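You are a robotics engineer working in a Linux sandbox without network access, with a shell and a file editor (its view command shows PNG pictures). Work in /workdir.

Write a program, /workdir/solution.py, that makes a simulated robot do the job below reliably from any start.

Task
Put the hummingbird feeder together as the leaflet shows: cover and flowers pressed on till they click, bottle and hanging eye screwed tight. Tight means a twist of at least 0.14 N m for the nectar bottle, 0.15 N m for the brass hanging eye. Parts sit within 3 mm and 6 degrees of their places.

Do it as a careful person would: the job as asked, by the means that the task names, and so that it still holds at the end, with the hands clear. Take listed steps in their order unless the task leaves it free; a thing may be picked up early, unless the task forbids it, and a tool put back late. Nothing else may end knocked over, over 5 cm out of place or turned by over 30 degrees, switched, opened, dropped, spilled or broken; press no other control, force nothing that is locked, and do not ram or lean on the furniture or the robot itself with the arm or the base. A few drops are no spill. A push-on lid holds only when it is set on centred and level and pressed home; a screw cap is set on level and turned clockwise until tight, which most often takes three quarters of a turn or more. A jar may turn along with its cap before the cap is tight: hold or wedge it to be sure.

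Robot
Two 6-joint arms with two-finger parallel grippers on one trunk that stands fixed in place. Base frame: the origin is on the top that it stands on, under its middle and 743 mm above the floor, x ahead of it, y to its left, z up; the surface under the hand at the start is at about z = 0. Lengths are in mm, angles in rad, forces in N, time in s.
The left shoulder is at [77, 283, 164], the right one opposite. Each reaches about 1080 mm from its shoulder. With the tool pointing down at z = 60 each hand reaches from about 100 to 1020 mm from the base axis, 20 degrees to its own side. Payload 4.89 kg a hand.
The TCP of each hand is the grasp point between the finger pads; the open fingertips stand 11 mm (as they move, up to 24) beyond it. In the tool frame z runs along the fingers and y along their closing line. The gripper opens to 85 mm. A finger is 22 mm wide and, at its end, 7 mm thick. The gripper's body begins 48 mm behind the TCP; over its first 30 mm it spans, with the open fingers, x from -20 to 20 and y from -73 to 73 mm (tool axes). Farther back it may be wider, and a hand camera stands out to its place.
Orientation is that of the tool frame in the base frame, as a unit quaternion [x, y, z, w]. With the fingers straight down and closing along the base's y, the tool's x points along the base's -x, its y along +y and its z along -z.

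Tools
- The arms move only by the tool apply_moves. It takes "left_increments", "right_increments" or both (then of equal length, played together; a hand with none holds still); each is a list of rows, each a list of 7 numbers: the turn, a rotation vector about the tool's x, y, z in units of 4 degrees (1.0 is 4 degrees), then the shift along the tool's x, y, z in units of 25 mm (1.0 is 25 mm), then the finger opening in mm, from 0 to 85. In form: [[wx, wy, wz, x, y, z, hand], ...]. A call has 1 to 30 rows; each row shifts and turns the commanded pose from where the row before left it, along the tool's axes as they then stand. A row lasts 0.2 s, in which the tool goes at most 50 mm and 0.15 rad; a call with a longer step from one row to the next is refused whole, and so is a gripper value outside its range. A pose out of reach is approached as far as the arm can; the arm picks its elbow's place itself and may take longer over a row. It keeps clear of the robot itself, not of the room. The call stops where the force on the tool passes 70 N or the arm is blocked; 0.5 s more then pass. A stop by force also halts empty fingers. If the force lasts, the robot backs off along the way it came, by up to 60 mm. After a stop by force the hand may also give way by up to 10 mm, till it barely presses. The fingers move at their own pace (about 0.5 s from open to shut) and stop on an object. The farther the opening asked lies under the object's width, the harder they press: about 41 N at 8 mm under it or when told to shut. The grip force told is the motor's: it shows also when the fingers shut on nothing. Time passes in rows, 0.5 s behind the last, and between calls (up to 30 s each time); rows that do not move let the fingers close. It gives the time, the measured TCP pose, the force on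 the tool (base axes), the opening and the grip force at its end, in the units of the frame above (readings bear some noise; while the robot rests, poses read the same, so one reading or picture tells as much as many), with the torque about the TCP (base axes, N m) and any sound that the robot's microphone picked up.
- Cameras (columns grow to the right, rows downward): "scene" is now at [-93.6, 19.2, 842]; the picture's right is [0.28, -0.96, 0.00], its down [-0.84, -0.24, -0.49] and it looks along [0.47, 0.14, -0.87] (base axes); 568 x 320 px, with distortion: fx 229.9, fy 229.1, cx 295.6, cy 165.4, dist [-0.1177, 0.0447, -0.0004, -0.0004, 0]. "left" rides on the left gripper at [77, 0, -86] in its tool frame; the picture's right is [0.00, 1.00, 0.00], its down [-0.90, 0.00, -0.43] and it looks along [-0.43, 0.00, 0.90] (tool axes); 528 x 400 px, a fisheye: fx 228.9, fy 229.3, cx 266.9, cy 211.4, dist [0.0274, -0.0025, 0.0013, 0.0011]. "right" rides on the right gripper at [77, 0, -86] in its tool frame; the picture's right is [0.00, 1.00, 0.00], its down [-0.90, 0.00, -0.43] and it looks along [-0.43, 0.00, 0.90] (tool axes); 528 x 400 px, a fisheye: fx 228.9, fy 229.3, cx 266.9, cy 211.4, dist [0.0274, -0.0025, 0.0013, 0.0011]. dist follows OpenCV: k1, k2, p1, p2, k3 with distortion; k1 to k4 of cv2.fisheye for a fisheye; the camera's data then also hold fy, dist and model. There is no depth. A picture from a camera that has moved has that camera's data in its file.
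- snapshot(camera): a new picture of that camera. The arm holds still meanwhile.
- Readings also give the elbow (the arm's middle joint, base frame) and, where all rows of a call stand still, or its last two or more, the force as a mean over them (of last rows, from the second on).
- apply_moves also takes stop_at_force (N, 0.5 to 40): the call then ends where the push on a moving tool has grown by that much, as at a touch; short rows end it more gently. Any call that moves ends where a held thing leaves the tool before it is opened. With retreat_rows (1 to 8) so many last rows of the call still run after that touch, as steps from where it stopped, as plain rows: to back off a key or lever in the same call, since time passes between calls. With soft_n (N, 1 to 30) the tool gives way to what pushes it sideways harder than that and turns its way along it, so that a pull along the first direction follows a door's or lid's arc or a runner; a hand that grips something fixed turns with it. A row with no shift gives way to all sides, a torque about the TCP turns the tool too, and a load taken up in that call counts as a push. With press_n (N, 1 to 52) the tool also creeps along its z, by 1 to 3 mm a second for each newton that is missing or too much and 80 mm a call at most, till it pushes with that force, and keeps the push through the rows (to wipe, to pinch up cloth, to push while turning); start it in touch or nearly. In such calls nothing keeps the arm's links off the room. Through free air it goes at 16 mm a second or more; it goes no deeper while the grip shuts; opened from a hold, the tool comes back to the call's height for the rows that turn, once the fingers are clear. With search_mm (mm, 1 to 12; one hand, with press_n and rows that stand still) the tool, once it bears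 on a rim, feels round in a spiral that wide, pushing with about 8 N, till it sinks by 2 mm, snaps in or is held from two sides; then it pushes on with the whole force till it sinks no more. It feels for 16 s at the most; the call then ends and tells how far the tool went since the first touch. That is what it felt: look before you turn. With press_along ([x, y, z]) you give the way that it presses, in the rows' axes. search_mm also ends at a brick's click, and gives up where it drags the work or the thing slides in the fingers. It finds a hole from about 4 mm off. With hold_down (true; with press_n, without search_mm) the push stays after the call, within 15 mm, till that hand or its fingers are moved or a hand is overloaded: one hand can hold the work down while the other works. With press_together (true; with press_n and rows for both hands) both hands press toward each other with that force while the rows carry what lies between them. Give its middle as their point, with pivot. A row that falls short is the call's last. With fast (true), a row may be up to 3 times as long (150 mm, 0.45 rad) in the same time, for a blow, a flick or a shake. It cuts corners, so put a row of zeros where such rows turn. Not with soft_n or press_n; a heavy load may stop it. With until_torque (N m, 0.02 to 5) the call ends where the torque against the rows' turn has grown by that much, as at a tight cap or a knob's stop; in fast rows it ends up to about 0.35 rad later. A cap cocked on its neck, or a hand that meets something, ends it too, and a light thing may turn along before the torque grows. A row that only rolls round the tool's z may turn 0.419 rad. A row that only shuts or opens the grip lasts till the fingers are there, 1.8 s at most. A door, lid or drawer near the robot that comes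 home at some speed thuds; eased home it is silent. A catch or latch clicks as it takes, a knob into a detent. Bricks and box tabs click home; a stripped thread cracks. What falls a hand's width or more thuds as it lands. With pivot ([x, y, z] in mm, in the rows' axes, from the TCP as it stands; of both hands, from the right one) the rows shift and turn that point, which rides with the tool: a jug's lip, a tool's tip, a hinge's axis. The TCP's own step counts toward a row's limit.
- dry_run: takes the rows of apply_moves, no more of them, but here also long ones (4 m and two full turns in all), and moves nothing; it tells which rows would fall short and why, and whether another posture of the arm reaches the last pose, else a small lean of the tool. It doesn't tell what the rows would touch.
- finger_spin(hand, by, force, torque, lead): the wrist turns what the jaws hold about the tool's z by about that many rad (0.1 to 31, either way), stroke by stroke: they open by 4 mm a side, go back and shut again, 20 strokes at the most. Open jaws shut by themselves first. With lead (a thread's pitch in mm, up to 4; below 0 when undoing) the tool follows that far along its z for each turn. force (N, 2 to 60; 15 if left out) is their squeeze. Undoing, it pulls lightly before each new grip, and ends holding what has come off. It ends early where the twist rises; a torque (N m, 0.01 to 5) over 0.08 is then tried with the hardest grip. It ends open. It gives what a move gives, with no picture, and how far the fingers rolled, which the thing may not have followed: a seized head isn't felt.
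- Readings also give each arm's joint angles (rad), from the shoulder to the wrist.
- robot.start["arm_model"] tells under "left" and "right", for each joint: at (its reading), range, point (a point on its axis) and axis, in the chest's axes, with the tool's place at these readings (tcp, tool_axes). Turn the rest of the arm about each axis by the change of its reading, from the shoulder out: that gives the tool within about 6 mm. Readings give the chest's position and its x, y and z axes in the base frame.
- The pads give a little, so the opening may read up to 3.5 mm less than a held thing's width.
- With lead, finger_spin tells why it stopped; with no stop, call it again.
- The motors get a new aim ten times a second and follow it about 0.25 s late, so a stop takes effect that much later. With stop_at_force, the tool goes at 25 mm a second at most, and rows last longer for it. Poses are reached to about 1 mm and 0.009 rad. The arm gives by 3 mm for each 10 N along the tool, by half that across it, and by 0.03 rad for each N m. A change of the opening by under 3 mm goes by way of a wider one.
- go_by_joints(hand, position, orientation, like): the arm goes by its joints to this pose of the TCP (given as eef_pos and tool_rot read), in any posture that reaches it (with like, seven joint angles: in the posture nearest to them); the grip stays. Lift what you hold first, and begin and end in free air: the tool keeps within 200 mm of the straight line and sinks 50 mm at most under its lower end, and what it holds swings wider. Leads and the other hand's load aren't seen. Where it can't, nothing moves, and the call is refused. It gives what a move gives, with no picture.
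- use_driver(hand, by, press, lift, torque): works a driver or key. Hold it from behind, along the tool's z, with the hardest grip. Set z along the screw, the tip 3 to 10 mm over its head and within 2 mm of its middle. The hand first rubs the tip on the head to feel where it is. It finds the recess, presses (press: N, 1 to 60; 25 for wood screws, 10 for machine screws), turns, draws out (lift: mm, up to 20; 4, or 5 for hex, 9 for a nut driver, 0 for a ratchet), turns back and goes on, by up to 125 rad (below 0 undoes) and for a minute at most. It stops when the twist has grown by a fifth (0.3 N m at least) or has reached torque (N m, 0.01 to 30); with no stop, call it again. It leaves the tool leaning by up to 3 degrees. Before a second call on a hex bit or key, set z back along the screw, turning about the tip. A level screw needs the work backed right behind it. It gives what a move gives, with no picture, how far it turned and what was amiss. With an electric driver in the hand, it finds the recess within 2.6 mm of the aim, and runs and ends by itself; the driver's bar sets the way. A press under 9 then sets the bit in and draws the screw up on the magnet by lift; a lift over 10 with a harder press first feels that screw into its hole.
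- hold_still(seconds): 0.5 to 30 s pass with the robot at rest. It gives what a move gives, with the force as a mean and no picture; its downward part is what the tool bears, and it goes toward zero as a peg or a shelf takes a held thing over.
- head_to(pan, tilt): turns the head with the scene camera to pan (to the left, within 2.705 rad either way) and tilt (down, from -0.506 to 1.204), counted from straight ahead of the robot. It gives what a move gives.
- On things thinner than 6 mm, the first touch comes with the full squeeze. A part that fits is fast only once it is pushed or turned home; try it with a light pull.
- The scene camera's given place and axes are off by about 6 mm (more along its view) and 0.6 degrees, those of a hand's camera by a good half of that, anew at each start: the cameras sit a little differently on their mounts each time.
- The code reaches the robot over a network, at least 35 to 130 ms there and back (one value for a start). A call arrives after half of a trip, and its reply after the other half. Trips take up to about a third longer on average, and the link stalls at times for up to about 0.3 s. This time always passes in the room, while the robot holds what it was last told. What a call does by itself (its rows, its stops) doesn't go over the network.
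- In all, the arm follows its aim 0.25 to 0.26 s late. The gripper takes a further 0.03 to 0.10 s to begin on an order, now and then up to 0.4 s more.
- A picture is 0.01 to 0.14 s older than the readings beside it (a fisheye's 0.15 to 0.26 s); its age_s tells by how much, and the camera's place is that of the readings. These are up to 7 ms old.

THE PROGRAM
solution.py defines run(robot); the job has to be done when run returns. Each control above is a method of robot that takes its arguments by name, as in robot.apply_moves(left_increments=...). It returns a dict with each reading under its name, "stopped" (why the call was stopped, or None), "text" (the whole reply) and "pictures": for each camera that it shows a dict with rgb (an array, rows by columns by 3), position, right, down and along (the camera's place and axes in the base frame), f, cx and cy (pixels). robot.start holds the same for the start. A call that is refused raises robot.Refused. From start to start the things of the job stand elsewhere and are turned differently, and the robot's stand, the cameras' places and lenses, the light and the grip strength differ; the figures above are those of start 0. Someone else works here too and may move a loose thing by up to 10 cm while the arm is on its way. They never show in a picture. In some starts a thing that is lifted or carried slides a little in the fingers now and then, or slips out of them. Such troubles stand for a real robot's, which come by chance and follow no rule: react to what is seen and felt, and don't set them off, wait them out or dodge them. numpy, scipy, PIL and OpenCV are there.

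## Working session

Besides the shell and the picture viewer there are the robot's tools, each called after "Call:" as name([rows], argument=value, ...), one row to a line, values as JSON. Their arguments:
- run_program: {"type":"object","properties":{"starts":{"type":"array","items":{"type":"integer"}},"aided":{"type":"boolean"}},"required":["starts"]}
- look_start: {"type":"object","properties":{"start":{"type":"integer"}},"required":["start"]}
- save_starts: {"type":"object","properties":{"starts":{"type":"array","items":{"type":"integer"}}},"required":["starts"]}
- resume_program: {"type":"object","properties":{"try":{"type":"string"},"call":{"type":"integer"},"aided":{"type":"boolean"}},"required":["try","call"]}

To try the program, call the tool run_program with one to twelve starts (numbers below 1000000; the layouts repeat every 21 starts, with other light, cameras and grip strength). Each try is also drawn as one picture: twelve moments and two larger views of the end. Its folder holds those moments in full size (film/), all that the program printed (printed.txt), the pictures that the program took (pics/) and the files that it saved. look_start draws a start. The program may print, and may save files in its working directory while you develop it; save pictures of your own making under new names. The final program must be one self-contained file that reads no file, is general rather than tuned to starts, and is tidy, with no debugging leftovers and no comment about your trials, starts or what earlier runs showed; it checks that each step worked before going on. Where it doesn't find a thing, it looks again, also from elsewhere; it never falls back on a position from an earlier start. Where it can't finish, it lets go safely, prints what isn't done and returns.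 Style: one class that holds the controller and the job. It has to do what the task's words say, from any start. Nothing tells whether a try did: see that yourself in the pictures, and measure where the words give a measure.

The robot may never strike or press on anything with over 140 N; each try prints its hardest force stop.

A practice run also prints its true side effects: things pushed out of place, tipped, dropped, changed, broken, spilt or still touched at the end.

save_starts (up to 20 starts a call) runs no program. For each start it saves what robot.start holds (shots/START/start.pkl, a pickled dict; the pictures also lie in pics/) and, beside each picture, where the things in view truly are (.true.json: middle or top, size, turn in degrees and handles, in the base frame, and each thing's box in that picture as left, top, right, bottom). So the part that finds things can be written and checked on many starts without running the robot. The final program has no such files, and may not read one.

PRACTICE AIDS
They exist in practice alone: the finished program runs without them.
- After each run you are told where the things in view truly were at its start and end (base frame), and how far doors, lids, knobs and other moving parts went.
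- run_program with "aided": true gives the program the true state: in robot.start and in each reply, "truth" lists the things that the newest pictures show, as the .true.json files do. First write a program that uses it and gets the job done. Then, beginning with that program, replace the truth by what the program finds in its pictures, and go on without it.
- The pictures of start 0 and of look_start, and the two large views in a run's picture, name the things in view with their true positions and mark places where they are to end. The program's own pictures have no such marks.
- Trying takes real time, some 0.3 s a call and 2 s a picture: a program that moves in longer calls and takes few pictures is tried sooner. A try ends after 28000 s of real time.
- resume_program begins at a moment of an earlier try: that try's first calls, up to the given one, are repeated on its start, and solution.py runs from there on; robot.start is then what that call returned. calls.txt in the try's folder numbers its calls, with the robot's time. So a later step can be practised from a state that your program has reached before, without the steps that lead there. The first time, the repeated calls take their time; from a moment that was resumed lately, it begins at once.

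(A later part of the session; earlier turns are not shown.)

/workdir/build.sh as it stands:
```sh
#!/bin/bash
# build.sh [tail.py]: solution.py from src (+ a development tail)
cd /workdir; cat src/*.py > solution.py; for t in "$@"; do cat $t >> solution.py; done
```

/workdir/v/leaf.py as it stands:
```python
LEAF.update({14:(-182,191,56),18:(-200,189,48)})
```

```bash
cd /workdir && cat src/g4_job.py src/g3_handling.py
```

```text
    # ------------------------------------------------------------ putting parts on

    def seats(self, kind):
        """Poses in which a part of this kind is home on the feeder as it now stands."""
        base, places, spins = self.feeder[:2][-1].pose, [np.zeros(3)], YAWS[::6] if kind == "cover" else YAWS
        if kind == "flower":
            filled = [thing.pose[:3, 3] for thing in self.feeder if thing.kind == "flower"]
            places = [hole for hole in HOLES if all(np.linalg.norm(apply(base, hole) - flower) > 25 for flower in filled)]
        elif kind in ("roof", "cup", "eye"):
            places = [apply(inverse(base) @ thing.pose, 192 * UP) for thing in self.feeder if thing.kind == "bottle"] or places
        return np.array([frame([*apply(base, place)[:2], FITS[kind][3]], turn(UP * (yaw_of(base) + spin)))
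                         for place in places for spin in spins])

    def over_seat(self, part):
        return min(gap(seat, part.pose) for seat in self.seats(part.kind)) < 8

    def bring(self, part):
        """Carries the held part to the feeder, measures both, and holds the part over its seat. Gives that seat."""
        hand, (rim, _, _, home) = part.hand, FITS[part.kind]
        aside = 45 + max(radius for radius, _ in SHAPES[part.kind]["profile"])
        for number in range(4):
            tools = self.seats(part.kind) @ inverse(part.in_hand)
            clear = self.feeder_top() + 22 - home
            rise = max(clear, self.feeder_top() + 0.9 * aside - tools[0, 2, 3]) + 50 * number
            lookouts = (tools + frame(rise * UP) - np.eye(4)) @ frame([-aside, 0, 0])
            room = np.minimum(self.workable(hand, tools, 0.5, part.width + 8), self.workable(hand, lookouts))
            cost = abs(self.roll(hand, tools) - (2.6 if part.kind in PITCH else self.roll(hand) / 2)) - 0.5 * np.minimum(room, 6)
            for k in [k for k in np.argsort(cost) if room[k] >= 0][:4]:
                if self.travel(hand, lookouts[k], [tools[k]]):
                    break
            else:
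                raise RuntimeError(f"no way to the feeder with the {NAMES[part.kind]}")
            view = self.look(hand)
            if not self.fit_held(view) or np.pi - tilt_of(part.in_hand) > (0.12 if part.kind in PITCH else 0.5):
                raise RuntimeError(f"the {NAMES[part.kind]} has turned in the fingers")
            if self.fit_feeder([view]):
                seat = self.seats(part.kind)[k]
                tool = seat @ inverse(part.in_hand)
                if gap(tool, tools[k]) < 30 and np.linalg.norm(turn_vector(tool[:3, :3] @ tools[k][:3, :3].T)) < 0.35:
                    self.move(hand, shifted(tool, clear * UP), 15.0)
                    self.carried()
                    return seat
        raise RuntimeError("the feeder is not to be seen")

    def hold_at(self, pose):
        """Brings the held part's foot over the place of this pose."""
        part = self.held
        for _ in range(3):
            error = (pose - self.carried())[:3, 3]
            if np.linalg.norm(error * [1, 1, 0.3]) < 0.45 * FITS[part.kind][2]:
                return
            self.move(part.hand, pose @ inverse(part.in_hand), 6.0, stop_at_force=4.0)

    def tap(self, part, aim, depth):
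        """Lowers the held part from this pose until it touches, by this depth at most. Gives its pose then."""
        self.hold_at(aim)
        force = 4.0 if part.kind in SNAPS else 2.5
        return self.lower(shifted(self.carried(), (aim[2, 3] - depth - part.pose[2, 3]) * UP), force, 0.8)

    def feel_in(self, part, seat):
        """Taps the held part on the likeliest spots round its seat. Tells whether it sank in, and else lifts it clear."""
        rim, sink, capture, home = FITS[part.kind]
        spots = np.stack(np.meshgrid(*[np.arange(-4, 4.1, 0.25)] * 2), -1).reshape(-1, 2)
        belief = (1 + (spots ** 2).sum(1) / 2.5) ** -3
        catches = np.exp(-(np.linalg.norm(spots[:, None] - spots, axis=-1) / capture) ** 4)
        start = rim + 5
        if part.kind == "eye":
            rim = self.tap(part, shifted(seat, [4, 0, start - home]), 10)[2, 3]
            start = rim + 2.5
        for _ in range(12):
            if part.pose[2, 3] < start:
                self.lift(start - part.pose[2, 3])
            pose = self.tap(part, shifted(seat, [*spots[np.argmax(catches @ belief)], start - home]), start - rim + sink + 2.5)
            if pose[2, 3] < rim - 0.6 * sink:
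                return True
            belief *= 1 - 0.85 * np.exp(-(np.linalg.norm(spots - (pose - seat)[:2, 3], axis=1) / capture) ** 4)
            rim = max(rim, pose[2, 3] - 0.3)
            start = rim + 2.5
        self.lift(self.feeder_top() + 22 - part.pose[2, 3])
        return False

    def clicked(self, part):
        return "snap" in self.sounds[part.heard:]

    def sprung(self):
        """Whether a snap joint was heard to spring open and not to take again."""
        pops = self.sounds.count("pop")
        return pops > 0 and self.sounds.count("snap") - pops < sum(thing.kind in SNAPS for thing in self.feeder)

    def press(self, part):
        """Lowers the held part to its seat. Pushes harder each time until it clicks, if it is to click."""
        home = FITS[part.kind][3]
        for force in (4.0, 5.5, 7.0, 9.0) if part.kind in SNAPS else (2.5,):
            if self.carried()[2, 3] > home + 8:
                self.lower(shifted(part.pose, (home + 5 - part.pose[2, 3]) * UP), 2.5, 2.0)
            self.lower(shifted(part.pose, (home - 6 - part.pose[2, 3]) * UP), force, 0.5)
            if part.kind not in SNAPS or self.clicked(part) and part.pose[2, 3] < home + 2.5:
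                return
            self.lift(1.0)

    def twist(self, part, angle, step, press, **options):
        """Turns the held part clockwise about the thread's axis while pressing on it. Gives the torque against that."""
        pose = self.carried()
        angles = yaw_of(pose) - np.linspace(0, angle, int(angle / step) + 2)[1:31]
        poses = [frame([*part.axis, pose[2, 3]], turn(UP * each)) @ inverse(part.in_hand) for each in angles]
        self.play(part.hand, poses, press_n=press, **options)
        self.carried()
        return self.reading[part.hand + "_ft_torque"][2]

    def wind_back(self, part):
        """Lets go of a part that is being screwed on, turns the wrist back and takes the grip that is best for turning."""
        hand, pose, (height, depth, width) = part.hand, self.carried(), TWIST_GRIPS[part.kind]
        back = np.pi if part.kind == "eye" else 2.75 - self.roll(hand)
        foot = frame([*part.axis, max(pose[2, 3], FITS[part.kind][3])], turn(UP * (yaw_of(self.tool(hand)) + np.pi + back)))
        part.grip, part.opening = height * UP, 42.0
        part.in_hand = inverse(frame((height - depth + fingertip(width)) * UP, fingers_down(0)))
        self.fingers(hand, part.opening)
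        count = int(back / 0.35) + 1
        self.call("apply_moves", **{hand + "_increments": [[0, 0, -np.degrees(back) / 4 / count, 0, 0, 0, part.opening]] * count})
        self.settle(hand, foot @ inverse(part.in_hand), 0.7)
        self.shut(hand, width)
        part.width = self.width(hand)

    def screw(self, part):
        """Turns the held part, stroke by stroke until it resists and then in short steps. Tells whether it got tight."""
        hand, torques, turned = part.hand, [], 0.0
        self.square(part)
        part.axis = self.carried()[:2, 3]
        while turned < 2 * np.pi * (2 + 6 / PITCH[part.kind]) and len(torques) < 24:
            if self.roll(hand) < -2.5 or torques and part.grip[2] != TWIST_GRIPS[part.kind][0]:
                self.wind_back(part)
            before = self.roll(hand)
            if torques:
                torques.append(self.twist(part, 0.08, 0.041, TIGHTENING_PRESS[part.kind] + 0.2 * max(len(torques) - 12, 0)))
            else:
                self.twist(part, before + 2.75, 0.135, 2.5, until_torque=0.08)
                torques = [0.0] * bool(self.reading["stopped"])
            turned += max(before - self.roll(hand), 0.08)
            if sum(torques[-5:]) > 5 * TIGHT:
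                return True
            if len(torques) > 4 and np.mean(torques[-4:]) < 0.06:
                torques = []
        return False

    def inspect(self, part):
        """Looks at a part that was put on and measures how high it sits. Tells whether it is on the feeder."""
        home, left_at = FITS[part.kind][3], part.pose[2, 3]
        part.pose = frame(min(self.seats(part.kind), key=lambda seat: gap(seat, part.pose))[:3, 3], turn(UP * yaw_of(part.pose)))
        self.feeder.append(part)
        for roll in (self.roll(part.hand) / 2, 2.0, -2.0):
            views = self.view_feeder(part.hand, middle_of(part.kind, part.pose)[2], 170 + extent(part.kind)[1], 0.8, roll)
            trials = []
            for above in {0, 3, max(round(left_at - home), 0)}:
                trial = SimpleNamespace(kind=part.kind, pose=shifted(part.pose, above * UP))
                agreement = fit_edges(views, [([trial], frame(trial.pose[:3, 3]), [0.2, 0.2, 3, 0, 0, 0])], self.others(part))
                trials.append((agreement * (self.shows(trial, views[0]) > 0.2), trial.pose[2, 3]))
            if max(trials)[0] > 0.3:
                part.pose[2, 3] = max(trials)[1]
                return True
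        self.feeder.remove(part)
        part.pose = frame(part.pose[:3, 3] * [1, 1, 0])
        return False

    def grip_again(self, part):
        """Takes hold of a part that is on the feeder but not yet home."""
        choice = self.best_grasp(part, [part.hand])
        if choice:
            self.fingers(part.hand, choice[2])
        if not (choice and self.travel(part.hand, choice[1] @ frame(-HOVER * UP)) and self.fit_feeder([self.look(part.hand)])):
            raise RuntimeError(f"no way back to the {NAMES[part.kind]}")
        self.grip(part, *(self.best_grasp(part, [part.hand]) or choice))
        self.feeder.remove(part)

    def mount(self, kind):
        """Puts one part on the feeder, makes it fast, and checks by ear and by sight that it is home."""
        part, fresh = self.feeder[-1], self.feeder[-1].fast
        if fresh:
            part = self.fetch(kind)
            part.heard = len(self.sounds)
            if not any(self.feel_in(part, self.bring(part)) for _ in range(3)):
                raise RuntimeError(f"the {NAMES[kind]} does not go in")
        else:
            self.grip_again(part)
        if kind in PITCH:
            taken = self.screw(part)
        else:
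            self.press(part)
            taken = kind not in SNAPS or self.clicked(part)
        part.opening = part.width + 8 if kind == "flower" else part.opening
        self.let_go()
        if not self.inspect(part):
            raise RuntimeError(f"the {NAMES[kind]} did not stay on")
        part.fast = (taken or kind in SNAPS and not fresh) and part.pose[2, 3] < FITS[kind][3] + 2.0 + self.clicked(part)
        if not part.fast:
            raise RuntimeError(f"the {NAMES[kind]} is not home yet")
        if not taken:
            print(f"The {NAMES[kind]} looks home, but was not heard to click.")
        part.pose[2, 3] = FITS[kind][3]

    def recover(self):
        """Leaves the hands empty and free after a step that went wrong. A part that is in its seat stays there."""
        if self.held and self.over_seat(self.held) and self.held.pose[2, 3] < FITS[self.held.kind][0] - 2.5:
            self.held, self.dropped = None, self.held
        for _ in range(3):
            try:
                if self.held:
                    over_feeder = gap(self.carried(), self.feeder[0].pose) < 60
                    self.lift(max(self.feeder_top() + 20 - self.held.pose[2, 3], 0) * over_feeder)
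                    self.put_down()
            except (RuntimeError, self.robot.Refused) as trouble:
                print(f"While setting a part down: {trouble}")
        if self.held:
            self.lower(shifted(self.held.pose, -(self.held.pose[2, 3] + 20) * UP), 3.0, 4.0)
            self.let_go()
        part, self.dropped = self.dropped, None
        if part:
            self.fingers(part.hand, part.opening)
            self.back_off(part.hand)
            if not (self.over_seat(part) and self.inspect(part)):
                part.pose = frame(part.pose[:3, 3] * [1, 1, 0])

    def attempt(self, step, kind, times):
        """Tries a step until it works. Tells whether it did."""
        for _ in range(times):
            try:
                step(kind)
                return True
            except (RuntimeError, self.robot.Refused) as trouble:
                print(f"Trying again: {trouble}")
                self.recover()
        return False

    def assemble(self):
        self.survey()
        for number, kind in enumerate(ORDER):
            for later in ORDER[number + 1:] if kind == "bottle" else ():
                self.attempt(self.set_out, later, 3)
            if not self.attempt(self.mount, kind, 8):
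                raise RuntimeError("still to go on: " + ", ".join(NAMES[kind] for kind in ORDER[number:]))
        if self.sprung():
            raise RuntimeError("all parts are on, but a snap joint has sprung open")

    def run(self):
        try:
            self.assemble()
            print("The feeder is put together.")
        except (RuntimeError, self.robot.Refused) as trouble:
            print(f"Not done: {trouble}")
        for hand in HANDS:
            self.park(hand)


def run(robot):
    FeederJob(robot).run()

    # ------------------------------------------------------------ picking up and putting down

    def grasps(self, part, lean):
        """Tool poses (stance, offset on the pad) that hold a part with this extra lean, their costs, and the part's width."""
        tilt, bearing = tilt_of(part.pose), np.arctan2(part.pose[1, 2], part.pose[0, 2])
        height, deepest, width = GRIPS[part.kind][-1 if tilt > 0.3 else 0]
        point, leans = apply(part.pose, height * UP), {lean, -lean}
        lowest = point[2] - deepest if tilt <= 0.3 else self.floor_at(point) + 1.8
        if tilt > 2.6:
            stances = [(yaw, way * (0.75 - lean), 0) for yaw in YAWS for way in (-1, 1)]
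        elif tilt > 0.3:
            stances = [(bearing + np.pi * (way > 0), way * tilt / 2 + more, 0) for way in (-1, 1) for more in leans]
        elif part.kind == "eye":
            stances = [(yaw_of(part.pose) + half + askew, slope, 12 * abs(askew))
                       for half in (0, np.pi) for askew in (0, -0.3, 0.3, -0.6, 0.6) for slope in leans]
        else:
            stances = [(yaw, slope, 0) for yaw in YAWS for slope in leans]
        poses, costs = [], []
        for (yaw, slope, cost), side in itertools.product(stances, (0, -4, 4, -7, 7)):
            axes = fingers_down(yaw, slope)
            corner = 11 * abs(axes[2, 0]) + side * axes[2, 0]
            depth = min(deepest, (point[2] - lowest - corner) / np.cos(slope))
            sound = depth > -1 and abs(slope) < 1.1 and (slope or not side or part.kind not in PITCH)
            poses.append(frame(point - axes @ [side, 0, fingertip(width) - depth], axes))
            costs.append(cost + 0.5 * abs(side) + 0.6 * (deepest - depth) if sound else np.inf)
        return np.reshape(poses, (-1, 5, 4, 4)), np.reshape(costs, (-1, 5)), width

    def best_grasp(self, part, hands):
        """The hand, pose, opening and width of the roomiest grasp among those that lean least, or None."""
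        for squeeze, lean in itertools.product((0.0, SQUEEZE), (0.0, 0.2, 0.4, 0.6)):
            poses, costs, width = self.grasps(part, lean)
            ways = poses[:, :, None] @ np.array([frame(-back * UP) for back in (0, 15, 40, HOVER)])
            options, efforts = [], {}
            for hand in hands:
                room = self.workable(hand, ways[:, 0, ::3].reshape(-1, 4, 4), -50.0, width + 15, squeeze).reshape(-1, 2).min(1)
                for tool_z in part.shunned[hand]:
                    room[poses[:, 0, :3, 2] @ tool_z > 0.985] = -1
                roll = self.roll(hand, poses[:, 0])
                effort = 0.5 * abs(roll - self.roll(hand)) + 0.5 * abs(roll) + 3 * hands.index(hand) - 0.1 * np.minimum(room, 12)
                efforts[hand] = np.where(room >= 0, effort, np.inf)
            for extra in (15, 9):
                opening = max(width, 27 if part.kind == "eye" else 15) + extra
                balls = placed_balls(ways.reshape(-1, 4, 4), hand_balls(opening)).reshape(costs.size, -1, 4)
                room = self.room_from_things(balls, [part]).reshape(costs.shape)
                own = distance_to(part.kind, apply(inverse(part.pose), balls[..., :3])) - balls[..., 3]
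                fits = (room > 1) & (own.min(1).reshape(costs.shape) > -0.5)
                for hand in hands:
                    cost = np.where(fits, costs + efforts[hand][:, None] - 1.5 * np.minimum(room, 5) - 0.2 * extra, np.inf)
                    options.append((cost.min(), hand, poses.reshape(-1, 4, 4)[cost.argmin()], opening, width))
            cost, *choice = min(options, key=lambda option: option[0])
            if cost < np.inf:
                return choice
        return None

    def find(self, part):
        """Chooses a hand for a loose part and finds the part with its camera. Gives the hand and its view."""
        hands = sorted(HANDS, key=lambda hand: (hand not in self.calibrated, hand == "left"))
        choice = self.best_grasp(part, hands)
        hand = choice[0] if choice else min(HANDS, key=lambda hand: abs(np.linalg.norm(part.pose[:3, 3] - self.shoulder[hand]) - 550))
        self.calibrate(hand)
        middle, size = middle_of(part.kind, part.pose), extent(part.kind)[1]
        roll = 1.3 * (part.tries % 3 - 1) * bool(part.tries)
        for distance, slant, aside, reach in ((165 + size, 0.8, 0, 60), (300 + size, 0.5, 0.9, 170), (380 + size, 0.45, -1.5, 400)):
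            views = self.look_at(hand, middle, distance, slant, roll + aside)
            if views and self.recognise(part, views, reach):
                if tilt_of(part.pose) > 0.3:
                    views += self.look_at(hand, middle_of(part.kind, part.pose), 165 + size, 0.5, self.roll(hand) - 1.6 * np.sign(self.roll(hand)))
                    self.recognise(part, views, 30)
                return hand, views
        self.survey()
        raise RuntimeError(f"the {NAMES[part.kind]} had to be searched for")

    def hover(self, part):
        """Brings an open hand over a loose part, measuring it until the grasp stands firm. Gives that grasp."""
        hand, views = self.find(part)
        for number in range(5):
            choice = self.best_grasp(part, [hand])
            if choice is None:
                part.shunned[hand].clear()
                raise RuntimeError(f"no room to grip the {NAMES[part.kind]}")
            _, grasp, opening, _ = choice
            above = grasp @ frame(-HOVER * UP)
            change = inverse(self.tool(hand)) @ above
            if abs(self.command[hand] - opening) > 1:
                self.fingers(hand, opening)
            there = number and np.linalg.norm(change[:3, 3]) < 12 and np.linalg.norm(turn_vector(change[:3, :3])) < 0.6
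            if there:
                if np.linalg.norm(change[:3, 3]) > 4 or np.linalg.norm(turn_vector(change[:3, :3])) > 0.1:
                    self.move(hand, above)
                if self.in_reach(hand, straight(above, grasp)):
                    return choice
            if there or not self.travel(hand, above, [grasp]):
                part.shunned[hand].append(grasp[:3, 2])
                raise RuntimeError(f"no way to the {NAMES[part.kind]}")
            view = self.look(hand)
            views = (views[:2] if self.shows(part, view) > 0.25 else []) + [view]
            if not self.recognise(part, views, 30 if len(views) > 1 else 150):
                raise RuntimeError(f"the {NAMES[part.kind]} is no longer where it was")
            for block in self.of_kind("block"):
                if distance_to("block", apply(inverse(block.pose), part.pose[:3, 3])) < 60:
                    self.refine(block, views, self.others(block))
        raise RuntimeError(f"the {NAMES[part.kind]} does not show clearly")

    def grip(self, part, hand, grasp, opening, width):
        """Goes in from the hovering pose and shuts the fingers on a part."""
        for back, step, within in ((20, 8.0, 1.6), (0, 4.0, 0.9)):
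            if self.move(hand, grasp @ frame(-back * UP), step, stop_at_force=4.0):
                self.back_off(hand)
                raise RuntimeError(f"the fingers met something on the way to the {NAMES[part.kind]}")
            self.settle(hand, grasp @ frame(-back * UP), within)
        self.shut(hand, width)
        if not max(width - 4, 2.0) < self.width(hand) < width + 3.5:
            self.fingers(hand, opening)
            self.back_off(hand)
            raise RuntimeError(f"the fingers did not shut on the {NAMES[part.kind]}")
        part.hand, part.width, part.opening, self.held = hand, self.width(hand), opening, part
        part.grip = GRIPS[part.kind][-1 if tilt_of(part.pose) > 0.3 else 0][0] * UP
        self.square(part)

    def square(self, part):
        """Notes how a part sits in the hand, given that the pads have centred it and lined it up."""
        pose = inverse(self.tool(part.hand)) @ part.pose
        along = unit(pose[:3, 2] * [1, 0, 1])
        across = unit(pose[:3, 1] - along * (along @ pose[:3, 1]))
        if part.kind == "eye" and part.width < 12:
            across = np.array([0, np.sign(across[1]), 0])
        axes = np.column_stack([np.cross(across, along), across, along])
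        part.in_hand = frame(apply(pose, part.grip) * [1, 0, 1] - axes @ part.grip, axes)

    def carried(self):
        """Pose of the held part. Raises an error if it has turned in the fingers or left them."""
        part, width = self.held, self.width(self.held.hand)
        part.pose = self.tool(part.hand) @ part.in_hand
        if width < 2.0:
            self.held, self.dropped = None, part
            raise RuntimeError(f"the {NAMES[part.kind]} slipped out of the fingers")
        if width < part.width - 3.5:
            part.width = width
            raise RuntimeError(f"the {NAMES[part.kind]} turned in the fingers")
        return part.pose

    def fit_held(self, view):
        """Measures how the held part sits in the hand, as it may have slid or swung. Tells whether it was made out."""
        part = self.held
        pivot = frame(apply(self.carried(), part.grip), view["tool"][:3, :3])

        def fit_from(slide, swing):
            start = shifted(pivot @ frame(axes=turn([0, swing, 0])) @ inverse(pivot) @ part.pose, -slide * UP)
            trial, spread = SimpleNamespace(kind=part.kind, pose=start), [0.9, 0.4, 1.5, 0.01, 0.05 if swing else 0.02, 0.01]
            agreement = fit_edges([view], [([trial], shifted(pivot, -slide * UP), spread)], [], reaches=(8, 5, 3, 2, 1.5, 1.5))
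            moved = abs(trial.pose[2, 3] - part.pose[2, 3])
            return agreement - 0.03 * min(moved, 2.5) - 0.002 * moved - 0.07 * bool(swing) - 0.1 * abs(swing), slide, trial.pose

        trials = [fit_from(slide, 0) for slide in (np.arange(0, 40, 4) if part.kind == "bottle" else np.arange(-12, 13, 3))]
        merit, slide, _ = max(trials, key=lambda trial: trial[0])
        slides = () if part.kind == "flower" else (slide,) if merit > 0.42 else (slide, -6, 0, 4, 9)
        trials += [fit_from(slide, swing) for slide in slides for swing in np.arange(-6.5, 7) * 0.13]
        merit, _, part.pose = max(trials, key=lambda trial: trial[0])
        part.in_hand = inverse(view["tool"]) @ part.pose
        return merit > 0.3

    def lift(self, by):
        self.move(self.held.hand, shifted(self.tool(self.held.hand), by * UP), 6.0)
        self.carried()

    def lower(self, pose, force, step):
        """Lowers the held part towards a pose until it bears on something. Gives the pose it has then."""
        part = self.held
        self.play(part.hand, straight(self.tool(part.hand), pose @ inverse(part.in_hand), step), stop_at_force=force)
        return self.carried()

    def let_go(self):
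        part, self.held = self.held, None
        self.fingers(part.hand, part.opening)
        self.back_off(part.hand)

    @contextlib.contextmanager
    def at_turn_of(self, part):
        """Meanwhile the parts that go on before this one count as being on the feeder."""
        things, foot, earlier = self.things, self.feeder[0].pose, ORDER[:ORDER.index(part.kind)]
        stack = [SimpleNamespace(kind=kind, pose=shifted(foot, FITS[kind][3] * UP)) for kind in earlier if kind != "flower"]
        self.things = [thing for thing in things if thing.kind not in earlier] + stack
        try:
            yield
        finally:
            self.things = things

    def free_spots(self, part):
        """Places round the feeder where the held part could be set down, the ones that are easy to get at first."""
        middle, size = extent(part.kind)
        spots = np.vstack([self.feeder[0].pose[:3, 3] + radius * heading(YAWS) for radius in (150, 185, 220)])
        space = np.min([distance_to(thing.kind, apply(inverse(thing.pose), spots + 12 * UP)) for thing in self.others(part)], 0)
        space -= min(size, 72)
        spots, space = spots[space > 12], space[space > 12]
        over = [frame(spot + (2 * middle[2] + 40) * UP, fingers_down(yaw, lean)) for spot in spots for yaw in YAWS[::3] for lean in (0, 0.7)]
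        with self.at_turn_of(part):
            handy = (self.workable(part.hand, np.reshape(over, (-1, 4, 4)), 0.0, 60.0) > 5).reshape(-1, 16).mean(1)
        used = sum(np.linalg.norm(spots - spot, axis=1) < 50 for spot in part.spots)
        return spots[np.argsort(np.linalg.norm(spots - part.pose[:3, 3], axis=1) - 6 * np.minimum(space, 70) - 1200 * handy + 200 * used)]

    def put_down(self):
        """Sets the held part on a free spot near the feeder, upright or as near to it as the hand can turn it."""
        part, hand = self.held, self.held.hand
        self.fit_held(self.look(hand))
        lean = np.arctan2(-part.in_hand[0, 2], -part.in_hand[2, 2])
        lean = lean if abs(lean) < 1.15 else 0.8 * np.sign(lean)
        for spot in self.free_spots(part)[:10]:
            poses = []
            for yaw in YAWS:
                axes = fingers_down(yaw, lean) @ part.in_hand[:3, :3]
                lowest = min((cloud @ axes[2]).min() for _, cloud in solids(part.kind))
                poses.append(frame([*(spot - axes @ extent(part.kind)[0])[:2], -lowest], axes))
            tools = np.array(poses) @ inverse(part.in_hand)
            raised = [tools + frame(8 * UP) - np.eye(4), tools + frame(40 * UP) - np.eye(4), tools @ frame(-HOVER * UP)]
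            room = np.min([self.workable(hand, each, 3.0, part.opening) for each in raised], axis=0)
            for k in [k for k in np.argsort(abs(self.roll(hand, tools) - self.roll(hand))) if room[k] >= 0][:6:3]:
                if self.travel(hand, raised[1][k], [tools[k]]):
                    self.move(hand, raised[0][k], 8.0, stop_at_force=4.0)
                    self.settle(hand, raised[0][k])
                    self.lower(shifted(poses[k], -5 * UP), 2.5, 0.7)
                    part.spots.append(spot)
                    return self.let_go()
        raise RuntimeError(f"no free spot for the {NAMES[part.kind]}")

    def pick_up(self, part):
        """Grips a loose part, lifts it clear and draws back the way the hand came."""
        try:
            self.grip(part, *self.hover(part))
            raised = shifted(self.tool(part.hand), (12 + self.floor_at(part.pose[:3, 3])) * UP)
            self.play(part.hand, [*straight(self.tool(part.hand), raised, 6.0), *straight(raised, raised @ frame(-55 * UP), 12.0)])
            self.carried()
        except RuntimeError:
            part.tries += 1
            raise

    def next_part(self, kind):
        """The loose part of this kind that is to be taken next. Searches the table if none is known."""
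        if not self.loose(kind):
            self.survey()
        if not self.loose(kind):
            raise RuntimeError(f"no {NAMES[kind]} was found")
        return min(self.loose(kind), key=lambda part: (part.tries, gap(part.pose, self.feeder[0].pose)))

    def set_out(self, kind):
        """Moves a part to a handy spot if it will be hard to get at once the feeder stands tall."""
        part = self.next_part(kind)
        with self.at_turn_of(part):
            choice = self.best_grasp(part, HANDS)
        if not choice or np.pi - tilt_of(choice[1]) > (0.1 if kind in PITCH else 0.25):
            self.pick_up(part)
            self.put_down()

    def fetch(self, kind):
        """Ends with a part of this kind hanging straight in the fingers. Sets it down first if it cannot be held so."""
        part = self.next_part(kind)
        for lean in (0.1,) * 5 if kind in PITCH else (0.25, 0.25, 0.45, 0.45, 0.45):
            self.pick_up(part)
            if np.pi - tilt_of(part.in_hand) < lean and tilt_of(part.pose) < 0.15:
                return part
            self.put_down()
        part.tries += 1
        raise RuntimeError(f"the {NAMES[kind]} does not stay upright")
```

```bash
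cd /workdir && cat src/g1_motion.py src/g2_seeing.py
```

```text
# ---------------------------------------------------------------- the job

class FeederJob:
    """Drives the robot and puts the feeder together, one arm at a time."""

    def __init__(self, robot):
        self.robot, self.reading = robot, robot.start
        self.shoulder = {hand: np.add(robot.start["chest position"], robot.start["arm_model"][hand]["point"][0])
                         for hand in HANDS}
        self.command = dict.fromkeys(HANDS, 85.0)
        self.correction = dict.fromkeys(HANDS + ("scene",), np.eye(4))
        self.calibrated = set()
        self.things, self.feeder = [], []
        self.names = itertools.count()
        self.held = self.dropped = None
        self.sounds = []

    # ------------------------------------------------------------ readings and plain moves

    def call(self, control, **arguments):
        self.reading = getattr(self.robot, control)(**arguments)
        for line in re.findall(r"heard: (.*)", self.reading["text"]):
            self.sounds += re.findall(r"[a-z]+", line)

    def tool(self, hand):
        return frame(self.reading[hand + "_eef_pos"], Rotation.from_quat(self.reading[hand + "_tool_rot"]).as_matrix())

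    def width(self, hand):
        return self.reading[hand + "_opening"]

    def rows(self, hand, start, poses):
        steps = [inverse(before) @ pose for before, pose in zip([start, *poses], poses)]
        return {hand + "_increments": [[*map(float, turn_vector(step[:3, :3]) / np.radians(4)), *map(float, step[:3, 3] / 25),
                                        float(self.command[hand])] for step in steps]}

    def in_reach(self, hand, poses):
        return "fall short" not in self.robot.dry_run(**self.rows(hand, self.tool(hand), poses))["text"]

    def play(self, hand, poses, **options):
        """Goes through these poses, a row for each. Tells whether the move was stopped."""
        for first in range(0, len(poses), 30):
            start = self.tool(hand)
            if first and np.linalg.norm((poses[first - 1] - start)[:3, 3]) > 6:
                start = poses[first - 1]
            self.call("apply_moves", **self.rows(hand, start, poses[first:first + 30]), **options)
            if self.reading["stopped"]:
                return True
        return False

    def move(self, hand, pose, step=20.0, **options):
        return self.play(hand, [*straight(self.tool(hand), pose, step), pose], **options)

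    def settle(self, hand, pose, within=0.6):
        """Corrects the hand until its measured pose is the one asked for."""
        for _ in range(4):
            error = inverse(self.tool(hand)) @ pose
            if np.linalg.norm(error[:3, 3]) < within and np.linalg.norm(turn_vector(error[:3, :3])) < 0.012 * within / 0.6:
                return
            if self.move(hand, pose, 5.0, stop_at_force=5.0):
                return

    def back_off(self, hand, by=HOVER):
        self.move(hand, self.tool(hand) @ frame(-by * UP), 12.0)

    def fingers(self, hand, opening):
        self.command[hand] = float(np.clip(opening, 0, 85))
        self.call("apply_moves", **{hand + "_increments": [[0.0] * 6 + [self.command[hand]]]})

    def shut(self, hand, width):
        """Shuts the fingers, slowly where they are to meet a thing of this width."""
        self.command[hand] = 0.0
        self.call("apply_moves", **{hand + "_increments": [[0.0] * 6 + [opening] for opening in (width + 7.0, width + 3.5, width, 0.0)]})

    # ------------------------------------------------------------ keeping clear

    def of_kind(self, kind):
        return [thing for thing in self.things if thing.kind == kind]

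    def bulk(self, hand, opening=None, leeway=0.0):
        """The hand and what it holds, the latter less some leeway, or else the bare hand at this opening, as balls."""
        balls = hand_balls(opening or min(self.width(hand), 85))
        if self.held and self.held.hand == hand and not opening:
            points = apply(self.held.in_hand, np.vstack([cloud[::2] for _, cloud in solids(self.held.kind)[:8]]))
            balls = np.vstack([balls, np.column_stack([points, np.full(len(points), -leeway)])])
        return balls

    def room_from_things(self, balls, ignore=()):
        """Least distance of each set of balls from the table and the things on it."""
        room = (balls[..., 2] - balls[..., 3]).min(-1)
        for thing in self.things:
            if thing is not self.held and thing not in ignore:
                distance = distance_to(thing.kind, apply(inverse(thing.pose), balls[..., :3])) - balls[..., 3]
                room = np.minimum(room, distance.min(-1) - (8 if thing.kind == "leaflet" else 0))
        return room

    def room_for_arm(self, hand, poses, balls):
        """What is left of the margins that the arm keeps from itself, the mast, the things and the wall."""
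        links, exists = arm_links(self.shoulder[hand], SIDE[hand], poses)
        arm, tool = link_balls(links[:, 2:]), placed_balls(poses, balls)
        wrist = np.concatenate([link_balls(links[:, 5:]), tool], 1)
        whole = np.concatenate([arm, tool], 1)
        rooms = [np.where(exists, 1e3, -1e3), capsule_room(wrist, links[:, :3]) - 36, capsule_room(whole, MAST) - 34,
                 capsule_room(tool, links[:, 3:5]) - 30, self.room_from_things(arm[:, 16:]) - 20]
        for leaflet in self.of_kind("leaflet"):
            local, base = (apply(inverse(leaflet.pose), points) for points in (whole[..., :3], self.shoulder[hand]))
            wall = base[1] + 72 if base[1] > -130 else 120 + 0.33 * abs(local[..., 0])
            rooms.append((wall - local[..., 1] - whole[..., 3]).min(-1))
        return np.min(rooms, axis=0)

    def room(self, hand, poses, margin=18.0, opening=None):
        return np.minimum(self.room_for_arm(hand, poses, self.bulk(hand, opening, 18.0)),
                          self.room_from_things(placed_balls(poses, self.bulk(hand, opening))) - margin)

    def capsules(self, hand, pose):
        """An arm with its hand, as capsules."""
        balls = placed_balls(pose[None], np.array([[0, 0, -20, 62], [0, 0, -75, 76], [75, 0, -100, 28]], float))[0]
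        links = arm_links(self.shoulder[hand], SIDE[hand], pose[None])[0][0]
        return np.vstack([links, np.column_stack([balls[:, :3], balls])])

    def room_from_other(self, hand, poses, other_pose):
        links = arm_links(self.shoulder[hand], SIDE[hand], poses)[0]
        balls = np.concatenate([link_balls(links[:, 2:]), placed_balls(poses, self.bulk(hand, leeway=6.0))], 1)
        return capsule_room(balls, self.capsules(OTHER[hand], other_pose)) - 38

    def parking(self, hand):
        """High poses in which an arm may wait, the nearest first."""
        bearings = SIDE[hand] * np.array([0.0, -0.45, 0.4, 0.85, 1.3] if self.of_kind("leaflet") else [0.0, -0.45])
        position = self.shoulder[hand] * [1, 1, 0] + PARKING_RADIUS * heading(bearings) + PARKING_HEIGHT * UP
        poses = poses_with_roll(self.shoulder[hand], SIDE[hand], position, np.tile(-UP, (len(bearings), 1)), 0 * bearings)
        poses = poses[self.room(hand, poses) >= 0]
        return sorted(poses, key=lambda pose: gap(pose, self.tool(hand))) or [self.tool(hand)]

    def workable(self, hand, poses, margin=18.0, opening=None, squeeze=0.0):
        """Room at these poses, given that the other arm may be parked wherever it suits and be passed closer by squeeze."""
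        room = self.room(hand, poses, margin, opening)
        good = room >= 0
        if good.any():
            apart = np.max([self.room_from_other(hand, poses[good], pose) for pose in self.parking(OTHER[hand])], axis=0)
            room[good] = np.minimum(apart + squeeze, room[good])
        return room

    def ways(self, hand, goal):
        """Ways to the goal that are clear of all but the other arm."""
        step = 25.0 if self.held and self.held.hand == hand else 40.0
        for poses in routes(self.shoulder[hand], SIDE[hand], self.tool(hand), goal, step):
            if passable(poses, lambda some: self.room(hand, some)):
                yield poses

    def route(self, hand, ways, other_pose):
        """The first of these ways that is clear of the other arm, or None."""
        return next((poses[1:] for poses in ways if passable(poses, lambda some: self.room_from_other(hand, some, other_pose))), None)

    def travel(self, hand, goal, then=(), make_way=True):
        """Goes to a pose in free air, if there is a way. The other arm is parked clear of the poses that follow, too."""
        other, ends = OTHER[hand], np.array([goal, *then])
        places = [(min(self.room_from_other(hand, ends, pose).min(), 0), pose) for pose in self.parking(other)]
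        places = sorted([place for place in places if place[0] >= -SQUEEZE], key=lambda place: -place[0])
        any_way, *copies = itertools.tee(self.ways(hand, goal), len(places) + 1)
        for (_, waiting), ways in zip(places, copies):
            way = self.route(hand, ways, waiting)
            parked = np.linalg.norm((waiting - self.tool(other))[:3, 3]) < 15
            way_out = [] if parked or way is None else self.route(other, self.ways(other, waiting), self.tool(hand))
            if way is not None and way_out is not None:
                self.follow(other, way_out)
                self.follow(hand, way)
                return True
        only_crowded = make_way and bool(places) and next(any_way, None) is not None
        return only_crowded and self.park(hand) and self.travel(hand, goal, then, False)

    def park(self, hand):
        """Takes an arm to a waiting pose. Tells whether it had to move for that."""
        for pose in self.parking(hand):
            way = self.route(hand, self.ways(hand, pose), self.tool(OTHER[hand]))
            if way is not None:
                self.follow(hand, way)
                return len(way) > 5
        return False

    def follow(self, hand, way):
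        if len(way) and (self.play(hand, way) or np.linalg.norm((way[-1] - self.tool(hand))[:3, 3]) > 15):
            raise RuntimeError(f"the {hand} arm was held up on its way")
        if len(way) > 1 and np.linalg.norm((way[-1] - self.tool(hand))[:3, 3]) > 5:
            self.move(hand, way[-1])

    # ------------------------------------------------------------ seeing

    def look(self, camera):
        return self.view_of(camera, self.robot.snapshot(camera=camera)["pictures"][camera])

    def view_of(self, camera, picture):
        arms = [self.capsules(hand, self.tool(hand))[:7 if hand == camera else None] for hand in HANDS]
        pole = np.linspace([0, 0, 100, 20], [-140, 0, 745, 20], 30)
        robot = np.vstack([link_balls(np.vstack([MAST[:2], *arms])), pole])
        gripper = () if camera == "scene" else (camera, self.tool(camera), min(self.width(camera), 85))
        return develop(make_view(picture, self.correction[camera], robot, *gripper))

    def look_at(self, hand, target, distance, slant, roll):
        """A list with one picture of a point, from the side that leaves the wrist nearest to this roll, or with none."""
        others = [other for other in self.things if np.linalg.norm(other.pose[:2, 3] - target[:2]) > 15]
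        for farther, flatter in ((0, 1), (50, 1), (50, 0.7), (140, 1), (140, 0.6), (260, 0.7)):
            poses = view_poses(target, distance + farther, slant * flatter)
            poses = poses[self.workable(hand, poses) >= 0]
            blocked = [hidden(target, (pose @ CAMERA)[:3, 3], others, slack=7.0) for pose in poses]
            for pose in poses[np.argsort(abs(self.roll(hand, poses) - roll) + 2.5 * np.array(blocked))[:6:3]]:
                if self.travel(hand, pose):
                    return [self.look(hand)]
        return []

    def roll(self, hand, poses=None):
        return roll_of(self.shoulder[hand], SIDE[hand], self.tool(hand) if poses is None else poses)

    def others(self, thing):
        return [other for other in self.things if other is not thing]

    def loose(self, kind):
        return [thing for thing in self.of_kind(kind) if thing not in self.feeder]

    def missing(self):
        return [kind for kind in ("dish", *dict.fromkeys(ORDER)) if len(self.of_kind(kind)) < max(ORDER.count(kind), 1)]

    def add(self, kind, pose):
        self.things.append(SimpleNamespace(name=next(self.names), kind=kind, pose=pose, tries=0, fast=kind == "dish",
                                           heard=0, spots=[], shunned={hand: [] for hand in HANDS}))

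    def floor_at(self, place):
        """Height of what a small thing would lie on at this place."""
        for thing in self.of_kind("block") + [thing for thing in self.feeder if thing.kind == "cover"]:
            top = 20.0 if thing.kind == "block" else 34.0
            if distance_to(thing.kind, apply(inverse(thing.pose), [*place[:2], top - 2])) < 0:
                return top
        return 0.0

    def finds(self, kind, views, others, tilts, wanted=lambda place: True):
        """Likely poses of a thing, on the table or on other things, that no other thing takes up, as (score, pose)."""
        found, radius = [], SHAPES[kind]["blob"][2]
        for tilt, floor in itertools.product(tilts, (0.0, 20.0, 34.0) if radius < 30 else (0.0,)):
            found += candidates(kind, views, others, tilt, floor,
                                lambda place: wanted(place) and (radius > 30 or self.floor_at(place) == floor))
        return [(score, pose) for score, pose in found if score > 0.3 and self.vacant(kind, pose, others)]

    def vacant(self, kind, pose, others):
        patch, radius = patch_of(kind, pose), SHAPES[kind]["blob"][2]
        return all(distance_to(other.kind, apply(inverse(other.pose), patch)) > min(0.25 * radius, 8) for other in others)

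    def identify(self, views, tipped):
        """Finds everything but the feeder anew in these views: the large things first, and the clearest of them first."""
        self.things = self.feeder + self.of_kind("leaflet") * bool(self.feeder)
        for kinds in (("dish", "cover", "roof", "block"), ("bottle", "cup", "flower", "eye")):
            found = [(score, kind, pose) for kind in kinds if kind in self.missing() + ["block"]
                     for score, pose in self.finds(kind, views, self.things, (0.0, *SHAPES[kind].get("tipped", ()) * tipped))]
            for _, kind, pose in sorted(found, key=lambda entry: -entry[0]):
                if len(self.of_kind(kind)) < max(ORDER.count(kind), 1) and self.vacant(kind, pose, self.things):
                    self.add(kind, pose)
            if not self.of_kind("leaflet"):
                score, pose = find_leaflet(views, np.array([np.zeros(3)] + [thing.pose[:3, 3] for thing in self.things]))
                if score > 0.25:
                    self.add("leaflet", pose)

    def survey(self):
        """Looks over the table with all three cameras, from further places as long as a part is missing."""
        for hand in HANDS:
            self.park(hand)
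        views = []
        for pan in (1.5, -1.3, 0.2):
            self.call("head_to", pan=pan, tilt=1.2)
            views.append(self.look("scene"))
        for swing, height in ((0.0, 365), (1.3, 340), (-1.3, 340)):
            tipped = bool(self.feeder or swing)
            for hand, lookouts in LOOKOUTS.items():
                for x, y, yaw in lookouts:
                    pose = frame([x, y, height], fingers_down(yaw + swing, -0.2))
                    if self.workable(hand, pose[None])[0] >= 0 and self.travel(hand, pose):
                        views.append(self.look(hand))
                self.identify(views, tipped)
            self.feeder = self.feeder or self.of_kind("dish")
            for hand in LOOKOUTS if self.feeder else ():
                if hand not in self.calibrated and (hand == "right" or self.missing()) and self.attempt(self.calibrate, hand, 1):
                    for view in views:
                        view["pose"] = view["given"] @ self.correction[view["hand"] or "scene"]
                    self.identify(views, tipped)
            if not self.missing():
                break
        if not self.feeder:
            raise RuntimeError("the nectar dish was not found")

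    def shows(self, thing, view):
        return likeness([window(view, thing.kind, thing.pose)], thing.kind, thing.pose)

    def refine(self, thing, views, others):
        """Fits a loose thing to the edges in the views. Gives the share of its edges that agrees."""
        patch = patch_of(thing.kind, thing.pose)
        raised = float(self.floor_at(patch) > 0 and thing.kind != "block")
        spins = thing.kind in ("eye", "block") or 0.3 < tilt_of(thing.pose) < 3
        spread = [3, 3, 6 * raised, 0.03 * raised, 0.03 * raised, 0.2 * spins]
        agreement = fit_edges(views, [([thing], frame(patch), spread)], others, reaches=(8, 5, 3, 2, 1.5)[1 - int(raised):])
        if thing.kind == "cover":
            spin_into_place(views, [thing])
            agreement = fit_edges(views, [([thing], frame(patch), [1, 1, 0, 0, 0, 0.03])], others, reaches=(2, 1.5))
        return agreement

    def recognise(self, part, views, reach=150.0):
        """Finds a loose part within reach of its last place, and how it lies. Tells whether it is there."""
        last, others, trials = patch_of(part.kind, part.pose), self.others(part), []
        tilts, reach = (0.0, *SHAPES[part.kind].get("tipped", ())), reach + SHAPES[part.kind]["blob"][2]
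        found = self.finds(part.kind, views, others, tilts, lambda place: np.linalg.norm((place - last)[:2]) < reach)
        found = [(score - np.linalg.norm((patch_of(part.kind, pose) - last)[:2]) / 1000
                  - (0.03 + 0.05 * (len(views) < 2)) * (tilt_of(pose) > 0.3), pose) for score, pose in found]
        for score, pose in sorted(found, key=lambda entry: -entry[0])[:4]:
            trial = SimpleNamespace(kind=part.kind, pose=pose)
            trials.append((score + 0.4 * self.refine(trial, views, others), trial.pose))
        merit, pose = max(trials, key=lambda entry: entry[0], default=(0, None))
        if merit > 0.5:
            part.pose = pose
        return merit > 0.5

    def fit_feeder(self, views):
        """Measures where the feeder stands, also if it was moved. Tells whether it was seen."""
        before, marker = [thing.pose for thing in self.feeder], self.feeder[0]
        for thing in self.feeder:
            marker = thing if thing.kind in ("cover", "roof") else marker

        def fit_from(jump):
            for thing, pose in zip(self.feeder, before):
                thing.pose = shifted(pose, jump)
            pivot, copies = frame(self.feeder[0].pose[:3, 3]), [dict(view) for view in views]
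            slack = [0, 0, 6 * (views[0]["hand"] not in self.calibrated), 0, 0, 0]
            fit_edges(copies, [(self.feeder, pivot, [3, 3, 0, 0, 0, 0])], self.things, slack, (7, 4, 2.5))
            if marker.kind != "roof":
                spin_into_place(copies, self.feeder)
            return fit_edges(copies, [(self.feeder, pivot, [1, 1, 0, 0, 0, 0.03])], self.things, slack, (2, 1.5))

        if fit_from(0) < 0.5:
            for thing, pose in zip(self.feeder, before):
                thing.pose = pose
            found = candidates(marker.kind, views, self.of_kind("leaflet"), floor=marker.pose[2, 3],
                               wanted=lambda place: np.linalg.norm(place[:2] - marker.pose[:2, 3]) < 160)
            jumps = [np.zeros(3)] + [(pose - marker.pose)[:3, 3] * [1, 1, 0] for score, pose in found[:2] if score > 0.15]
            if fit_from(max(jumps, key=fit_from)) < 0.33:
                for thing, pose in zip(self.feeder, before):
                    thing.pose = pose
                return False
        stack = [thing for thing in self.feeder if thing.kind in ("bottle", "roof", "cup", "eye") and thing.fast]
        if stack:
            fit_edges(views, [(stack, frame(stack[0].pose[:3, 3]), [0.3, 0.3, 0, 0.006, 0.006, 0])], self.things,
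                      reaches=(3, 2, 1.5))
        return True

    def feeder_top(self):
        return max(apply(thing.pose, 2 * extent(thing.kind)[0])[2] for thing in self.feeder)

    def view_feeder(self, hand, height, distance, slant, roll):
        """Looks at the feeder at this height and measures it; from farther off and other sides if it does not show."""
        for farther, aside in ((0, 0), (120, 1.5), (0, -1.5), (200, 3)):
            target = self.feeder[0].pose[:3, 3] + height * UP
            views = self.look_at(hand, target, distance + farther, slant, wrap(roll + aside))
            if views and self.fit_feeder(views) and np.linalg.norm(self.feeder[0].pose[:2, 3] - target[:2]) < 40:
                return views
        raise RuntimeError("the feeder is not to be seen")

    def calibrate(self, hand):
        """Finds how a hand's camera sits on its mount, from views all round the feeder."""
        if hand in self.calibrated:
            return
        views, side, height = [], np.sign(self.roll(hand)) or 1.0, min(self.feeder_top() / 2, 60)
        for distance, slant, roll in ((200, 0.45, 2.4), (270, 0.75, 0.8), (200, 0.45, -0.8), (230, 0.6, -2.4)):
            before = self.feeder[0].pose
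            view = self.view_feeder(hand, height, distance + 2 * (height - 15), slant, side * roll)
            views = views * (gap(before, self.feeder[0].pose) < 20) + view
        groups = [(self.feeder, frame(self.feeder[0].pose[:3, 3]), [5, 5, 0, 0, 0, 0.05])]
        groups += [([thing], frame(thing.pose[:3, 3]), [5, 5, 0, 0, 0, 0]) for thing in self.loose("cover") + self.loose("roof")]
        if fit_edges(views, groups, self.things, [4, 4, 4, 0.007, 0.007, 0.007], (9, 7, 5, 3, 2, 1.5, 1.5)) < 0.35 or len(views) < 3:
            raise RuntimeError(f"the {hand} camera could not be calibrated")
        self.correction[hand] = inverse(views[0]["given"]) @ views[0]["pose"]
        self.calibrated.add(hand)
```

```bash
cd /workdir && ./build.sh && export OMP_NUM_THREADS=1 && (timeout 500 python3 fake.py 5 18 16 7 1 2 & timeout 500 python3 fake.py 10 11 13 19 4 47; wait) 2>&1 | cut -c1-330
```

```text
10 t56 cpu1 Traceback (most recent call last):
  File "/workdir/fake.py", line 83, in <module>
    try:J.run()
        ~~~~~^^
  File "/workdir/v/all.py", line 1646, in run
    self.assemble()
    ~~~~~~~~~~~~~^^
  File "/workdir/v/all.py", line 1635, in assemble
    self.survey()
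    ~~~~~~~~~~~^^
  File "/workdir/v/all.py", line 1042, in survey
    view["pose"] = view["given"] @ self.correction[view["hand"] or "scene"]
                   ~~~~^^^^^^^^^
KeyError: 'given'

5 t66 cpu1 Traceback (most recent call last):
  File "/workdir/fake.py", line 83, in <module>
    try:J.run()
        ~~~~~^^
  File "/workdir/v/all.py", line 1646, in run
    self.assemble()
    ~~~~~~~~~~~~~^^
  File "/workdir/v/all.py", line 1635, in assemble
    self.survey()
    ~~~~~~~~~~~^^
  File "/workdir/v/all.py", line 1042, in survey
    view["pose"] = view["given"] @ self.correction[view["hand"] or "scene"]
                   ~~~~^^^^^^^^^
KeyError: 'given'

11 t55 cpu1 Traceback (most recent call last):
  File "/workdir/fake.py", line 83, in <module>
    try:J.run()
        ~~~~~^^
  File "/workdir/v/all.py", line 1646, in run
    self.assemble()
    ~~~~~~~~~~~~~^^
  File "/workdir/v/all.py", line 1635, in assemble
    self.survey()
    ~~~~~~~~~~~^^
  File "/workdir/v/all.py", line 1042, in survey
    view["pose"] = view["given"] @ self.correction[view["hand"] or "scene"]
                   ~~~~^^^^^^^^^
KeyError: 'given'

18 t42 cpu1 Traceback (most recent call last):
  File "/workdir/fake.py", line 83, in <module>
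    try:J.run()
        ~~~~~^^
  File "/workdir/v/all.py", line 1646, in run
    self.assemble()
    ~~~~~~~~~~~~~^^
  File "/workdir/v/all.py", line 1635, in assemble
    self.survey()
    ~~~~~~~~~~~^^
  File "/workdir/v/all.py", line 1042, in survey
    view["pose"] = view["given"] @ self.correction[view["hand"] or "scene"]
                   ~~~~^^^^^^^^^
KeyError: 'given'

13 t57 cpu1 Traceback (most recent call last):
  File "/workdir/fake.py", line 83, in <module>
    try:J.run()
        ~~~~~^^
  File "/workdir/v/all.py", line 1646, in run
    self.assemble()
    ~~~~~~~~~~~~~^^
  File "/workdir/v/all.py", line 1635, in assemble
    self.survey()
    ~~~~~~~~~~~^^
  File "/workdir/v/all.py", line 1042, in survey
    view["pose"] = view["given"] @ self.correction[view["hand"] or "scene"]
                   ~~~~^^^^^^^^^
KeyError: 'given'

16 t60 cpu1 Traceback (most recent call last):
  File "/workdir/fake.py", line 83, in <module>
    try:J.run()
        ~~~~~^^
  File "/workdir/v/all.py", line 1646, in run
    self.assemble()
    ~~~~~~~~~~~~~^^
  File "/workdir/v/all.py", line 1635, in assemble
    self.survey()
    ~~~~~~~~~~~^^
  File "/workdir/v/all.py", line 1042, in survey
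    view["pose"] = view["given"] @ self.correction[view["hand"] or "scene"]
                   ~~~~^^^^^^^^^
KeyError: 'given'

19 t58 cpu1 Traceback (most recent call last):
  File "/workdir/fake.py", line 83, in <module>
    try:J.run()
        ~~~~~^^
  File "/workdir/v/all.py", line 1646, in run
    self.assemble()
    ~~~~~~~~~~~~~^^
  File "/workdir/v/all.py", line 1635, in assemble
    self.survey()
    ~~~~~~~~~~~^^
  File "/workdir/v/all.py", line 1042, in survey
    view["pose"] = view["given"] @ self.correction[view["hand"] or "scene"]
                   ~~~~^^^^^^^^^
KeyError: 'given'

7 t55 cpu1 Traceback (most recent call last):
  File "/workdir/fake.py", line 83, in <module>
    try:J.run()
        ~~~~~^^
  File "/workdir/v/all.py", line 1646, in run
    self.assemble()
    ~~~~~~~~~~~~~^^
  File "/workdir/v/all.py", line 1635, in assemble
    self.survey()
    ~~~~~~~~~~~^^
  File "/workdir/v/all.py", line 1042, in survey
    view["pose"] = view["given"] @ self.correction[view["hand"] or "scene"]
                   ~~~~^^^^^^^^^
KeyError: 'given'

4 t58 cpu1 Traceback (most recent call last):
  File "/workdir/fake.py", line 83, in <module>
    try:J.run()
        ~~~~~^^
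  File "/workdir/v/all.py", line 1646, in run
    self.assemble()
    ~~~~~~~~~~~~~^^
  File "/workdir/v/all.py", line 1635, in assemble
    self.survey()
    ~~~~~~~~~~~^^
  File "/workdir/v/all.py", line 1042, in survey
    view["pose"] = view["given"] @ self.correction[view["hand"] or "scene"]
                   ~~~~^^^^^^^^^
KeyError: 'given'

1 t61 cpu1 Traceback (most recent call last):
  File "/workdir/fake.py", line 83, in <module>
    try:J.run()
        ~~~~~^^
  File "/workdir/v/all.py", line 1646, in run
    self.assemble()
    ~~~~~~~~~~~~~^^
  File "/workdir/v/all.py", line 1635, in assemble
    self.survey()
    ~~~~~~~~~~~^^
  File "/workdir/v/all.py", line 1042, in survey
    view["pose"] = view["given"] @ self.correction[view["hand"] or "scene"]
                   ~~~~^^^^^^^^^
KeyError: 'given'

2 t54 cpu1 Traceback (most recent call last):
  File "/workdir/fake.py", line 83, in <module>
    try:J.run()
        ~~~~~^^
  File "/workdir/v/all.py", line 1646, in run
    self.assemble()
    ~~~~~~~~~~~~~^^
  File "/workdir/v/all.py", line 1635, in assemble
    self.survey()
    ~~~~~~~~~~~^^
  File "/workdir/v/all.py", line 1042, in survey
    view["pose"] = view["given"] @ self.correction[view["hand"] or "scene"]
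                   ~~~~^^^^^^^^^
KeyError: 'given'

47 t66 cpu2 Traceback (most recent call last):
  File "/workdir/fake.py", line 83, in <module>
    try:J.run()
        ~~~~~^^
  File "/workdir/v/all.py", line 1646, in run
    self.assemble()
    ~~~~~~~~~~~~~^^
  File "/workdir/v/all.py", line 1635, in assemble
    self.survey()
    ~~~~~~~~~~~^^
  File "/workdir/v/all.py", line 1042, in survey
    view["pose"] = view["given"] @ self.correction[view["hand"] or "scene"]
                   ~~~~^^^^^^^^^
KeyError: 'given'
```

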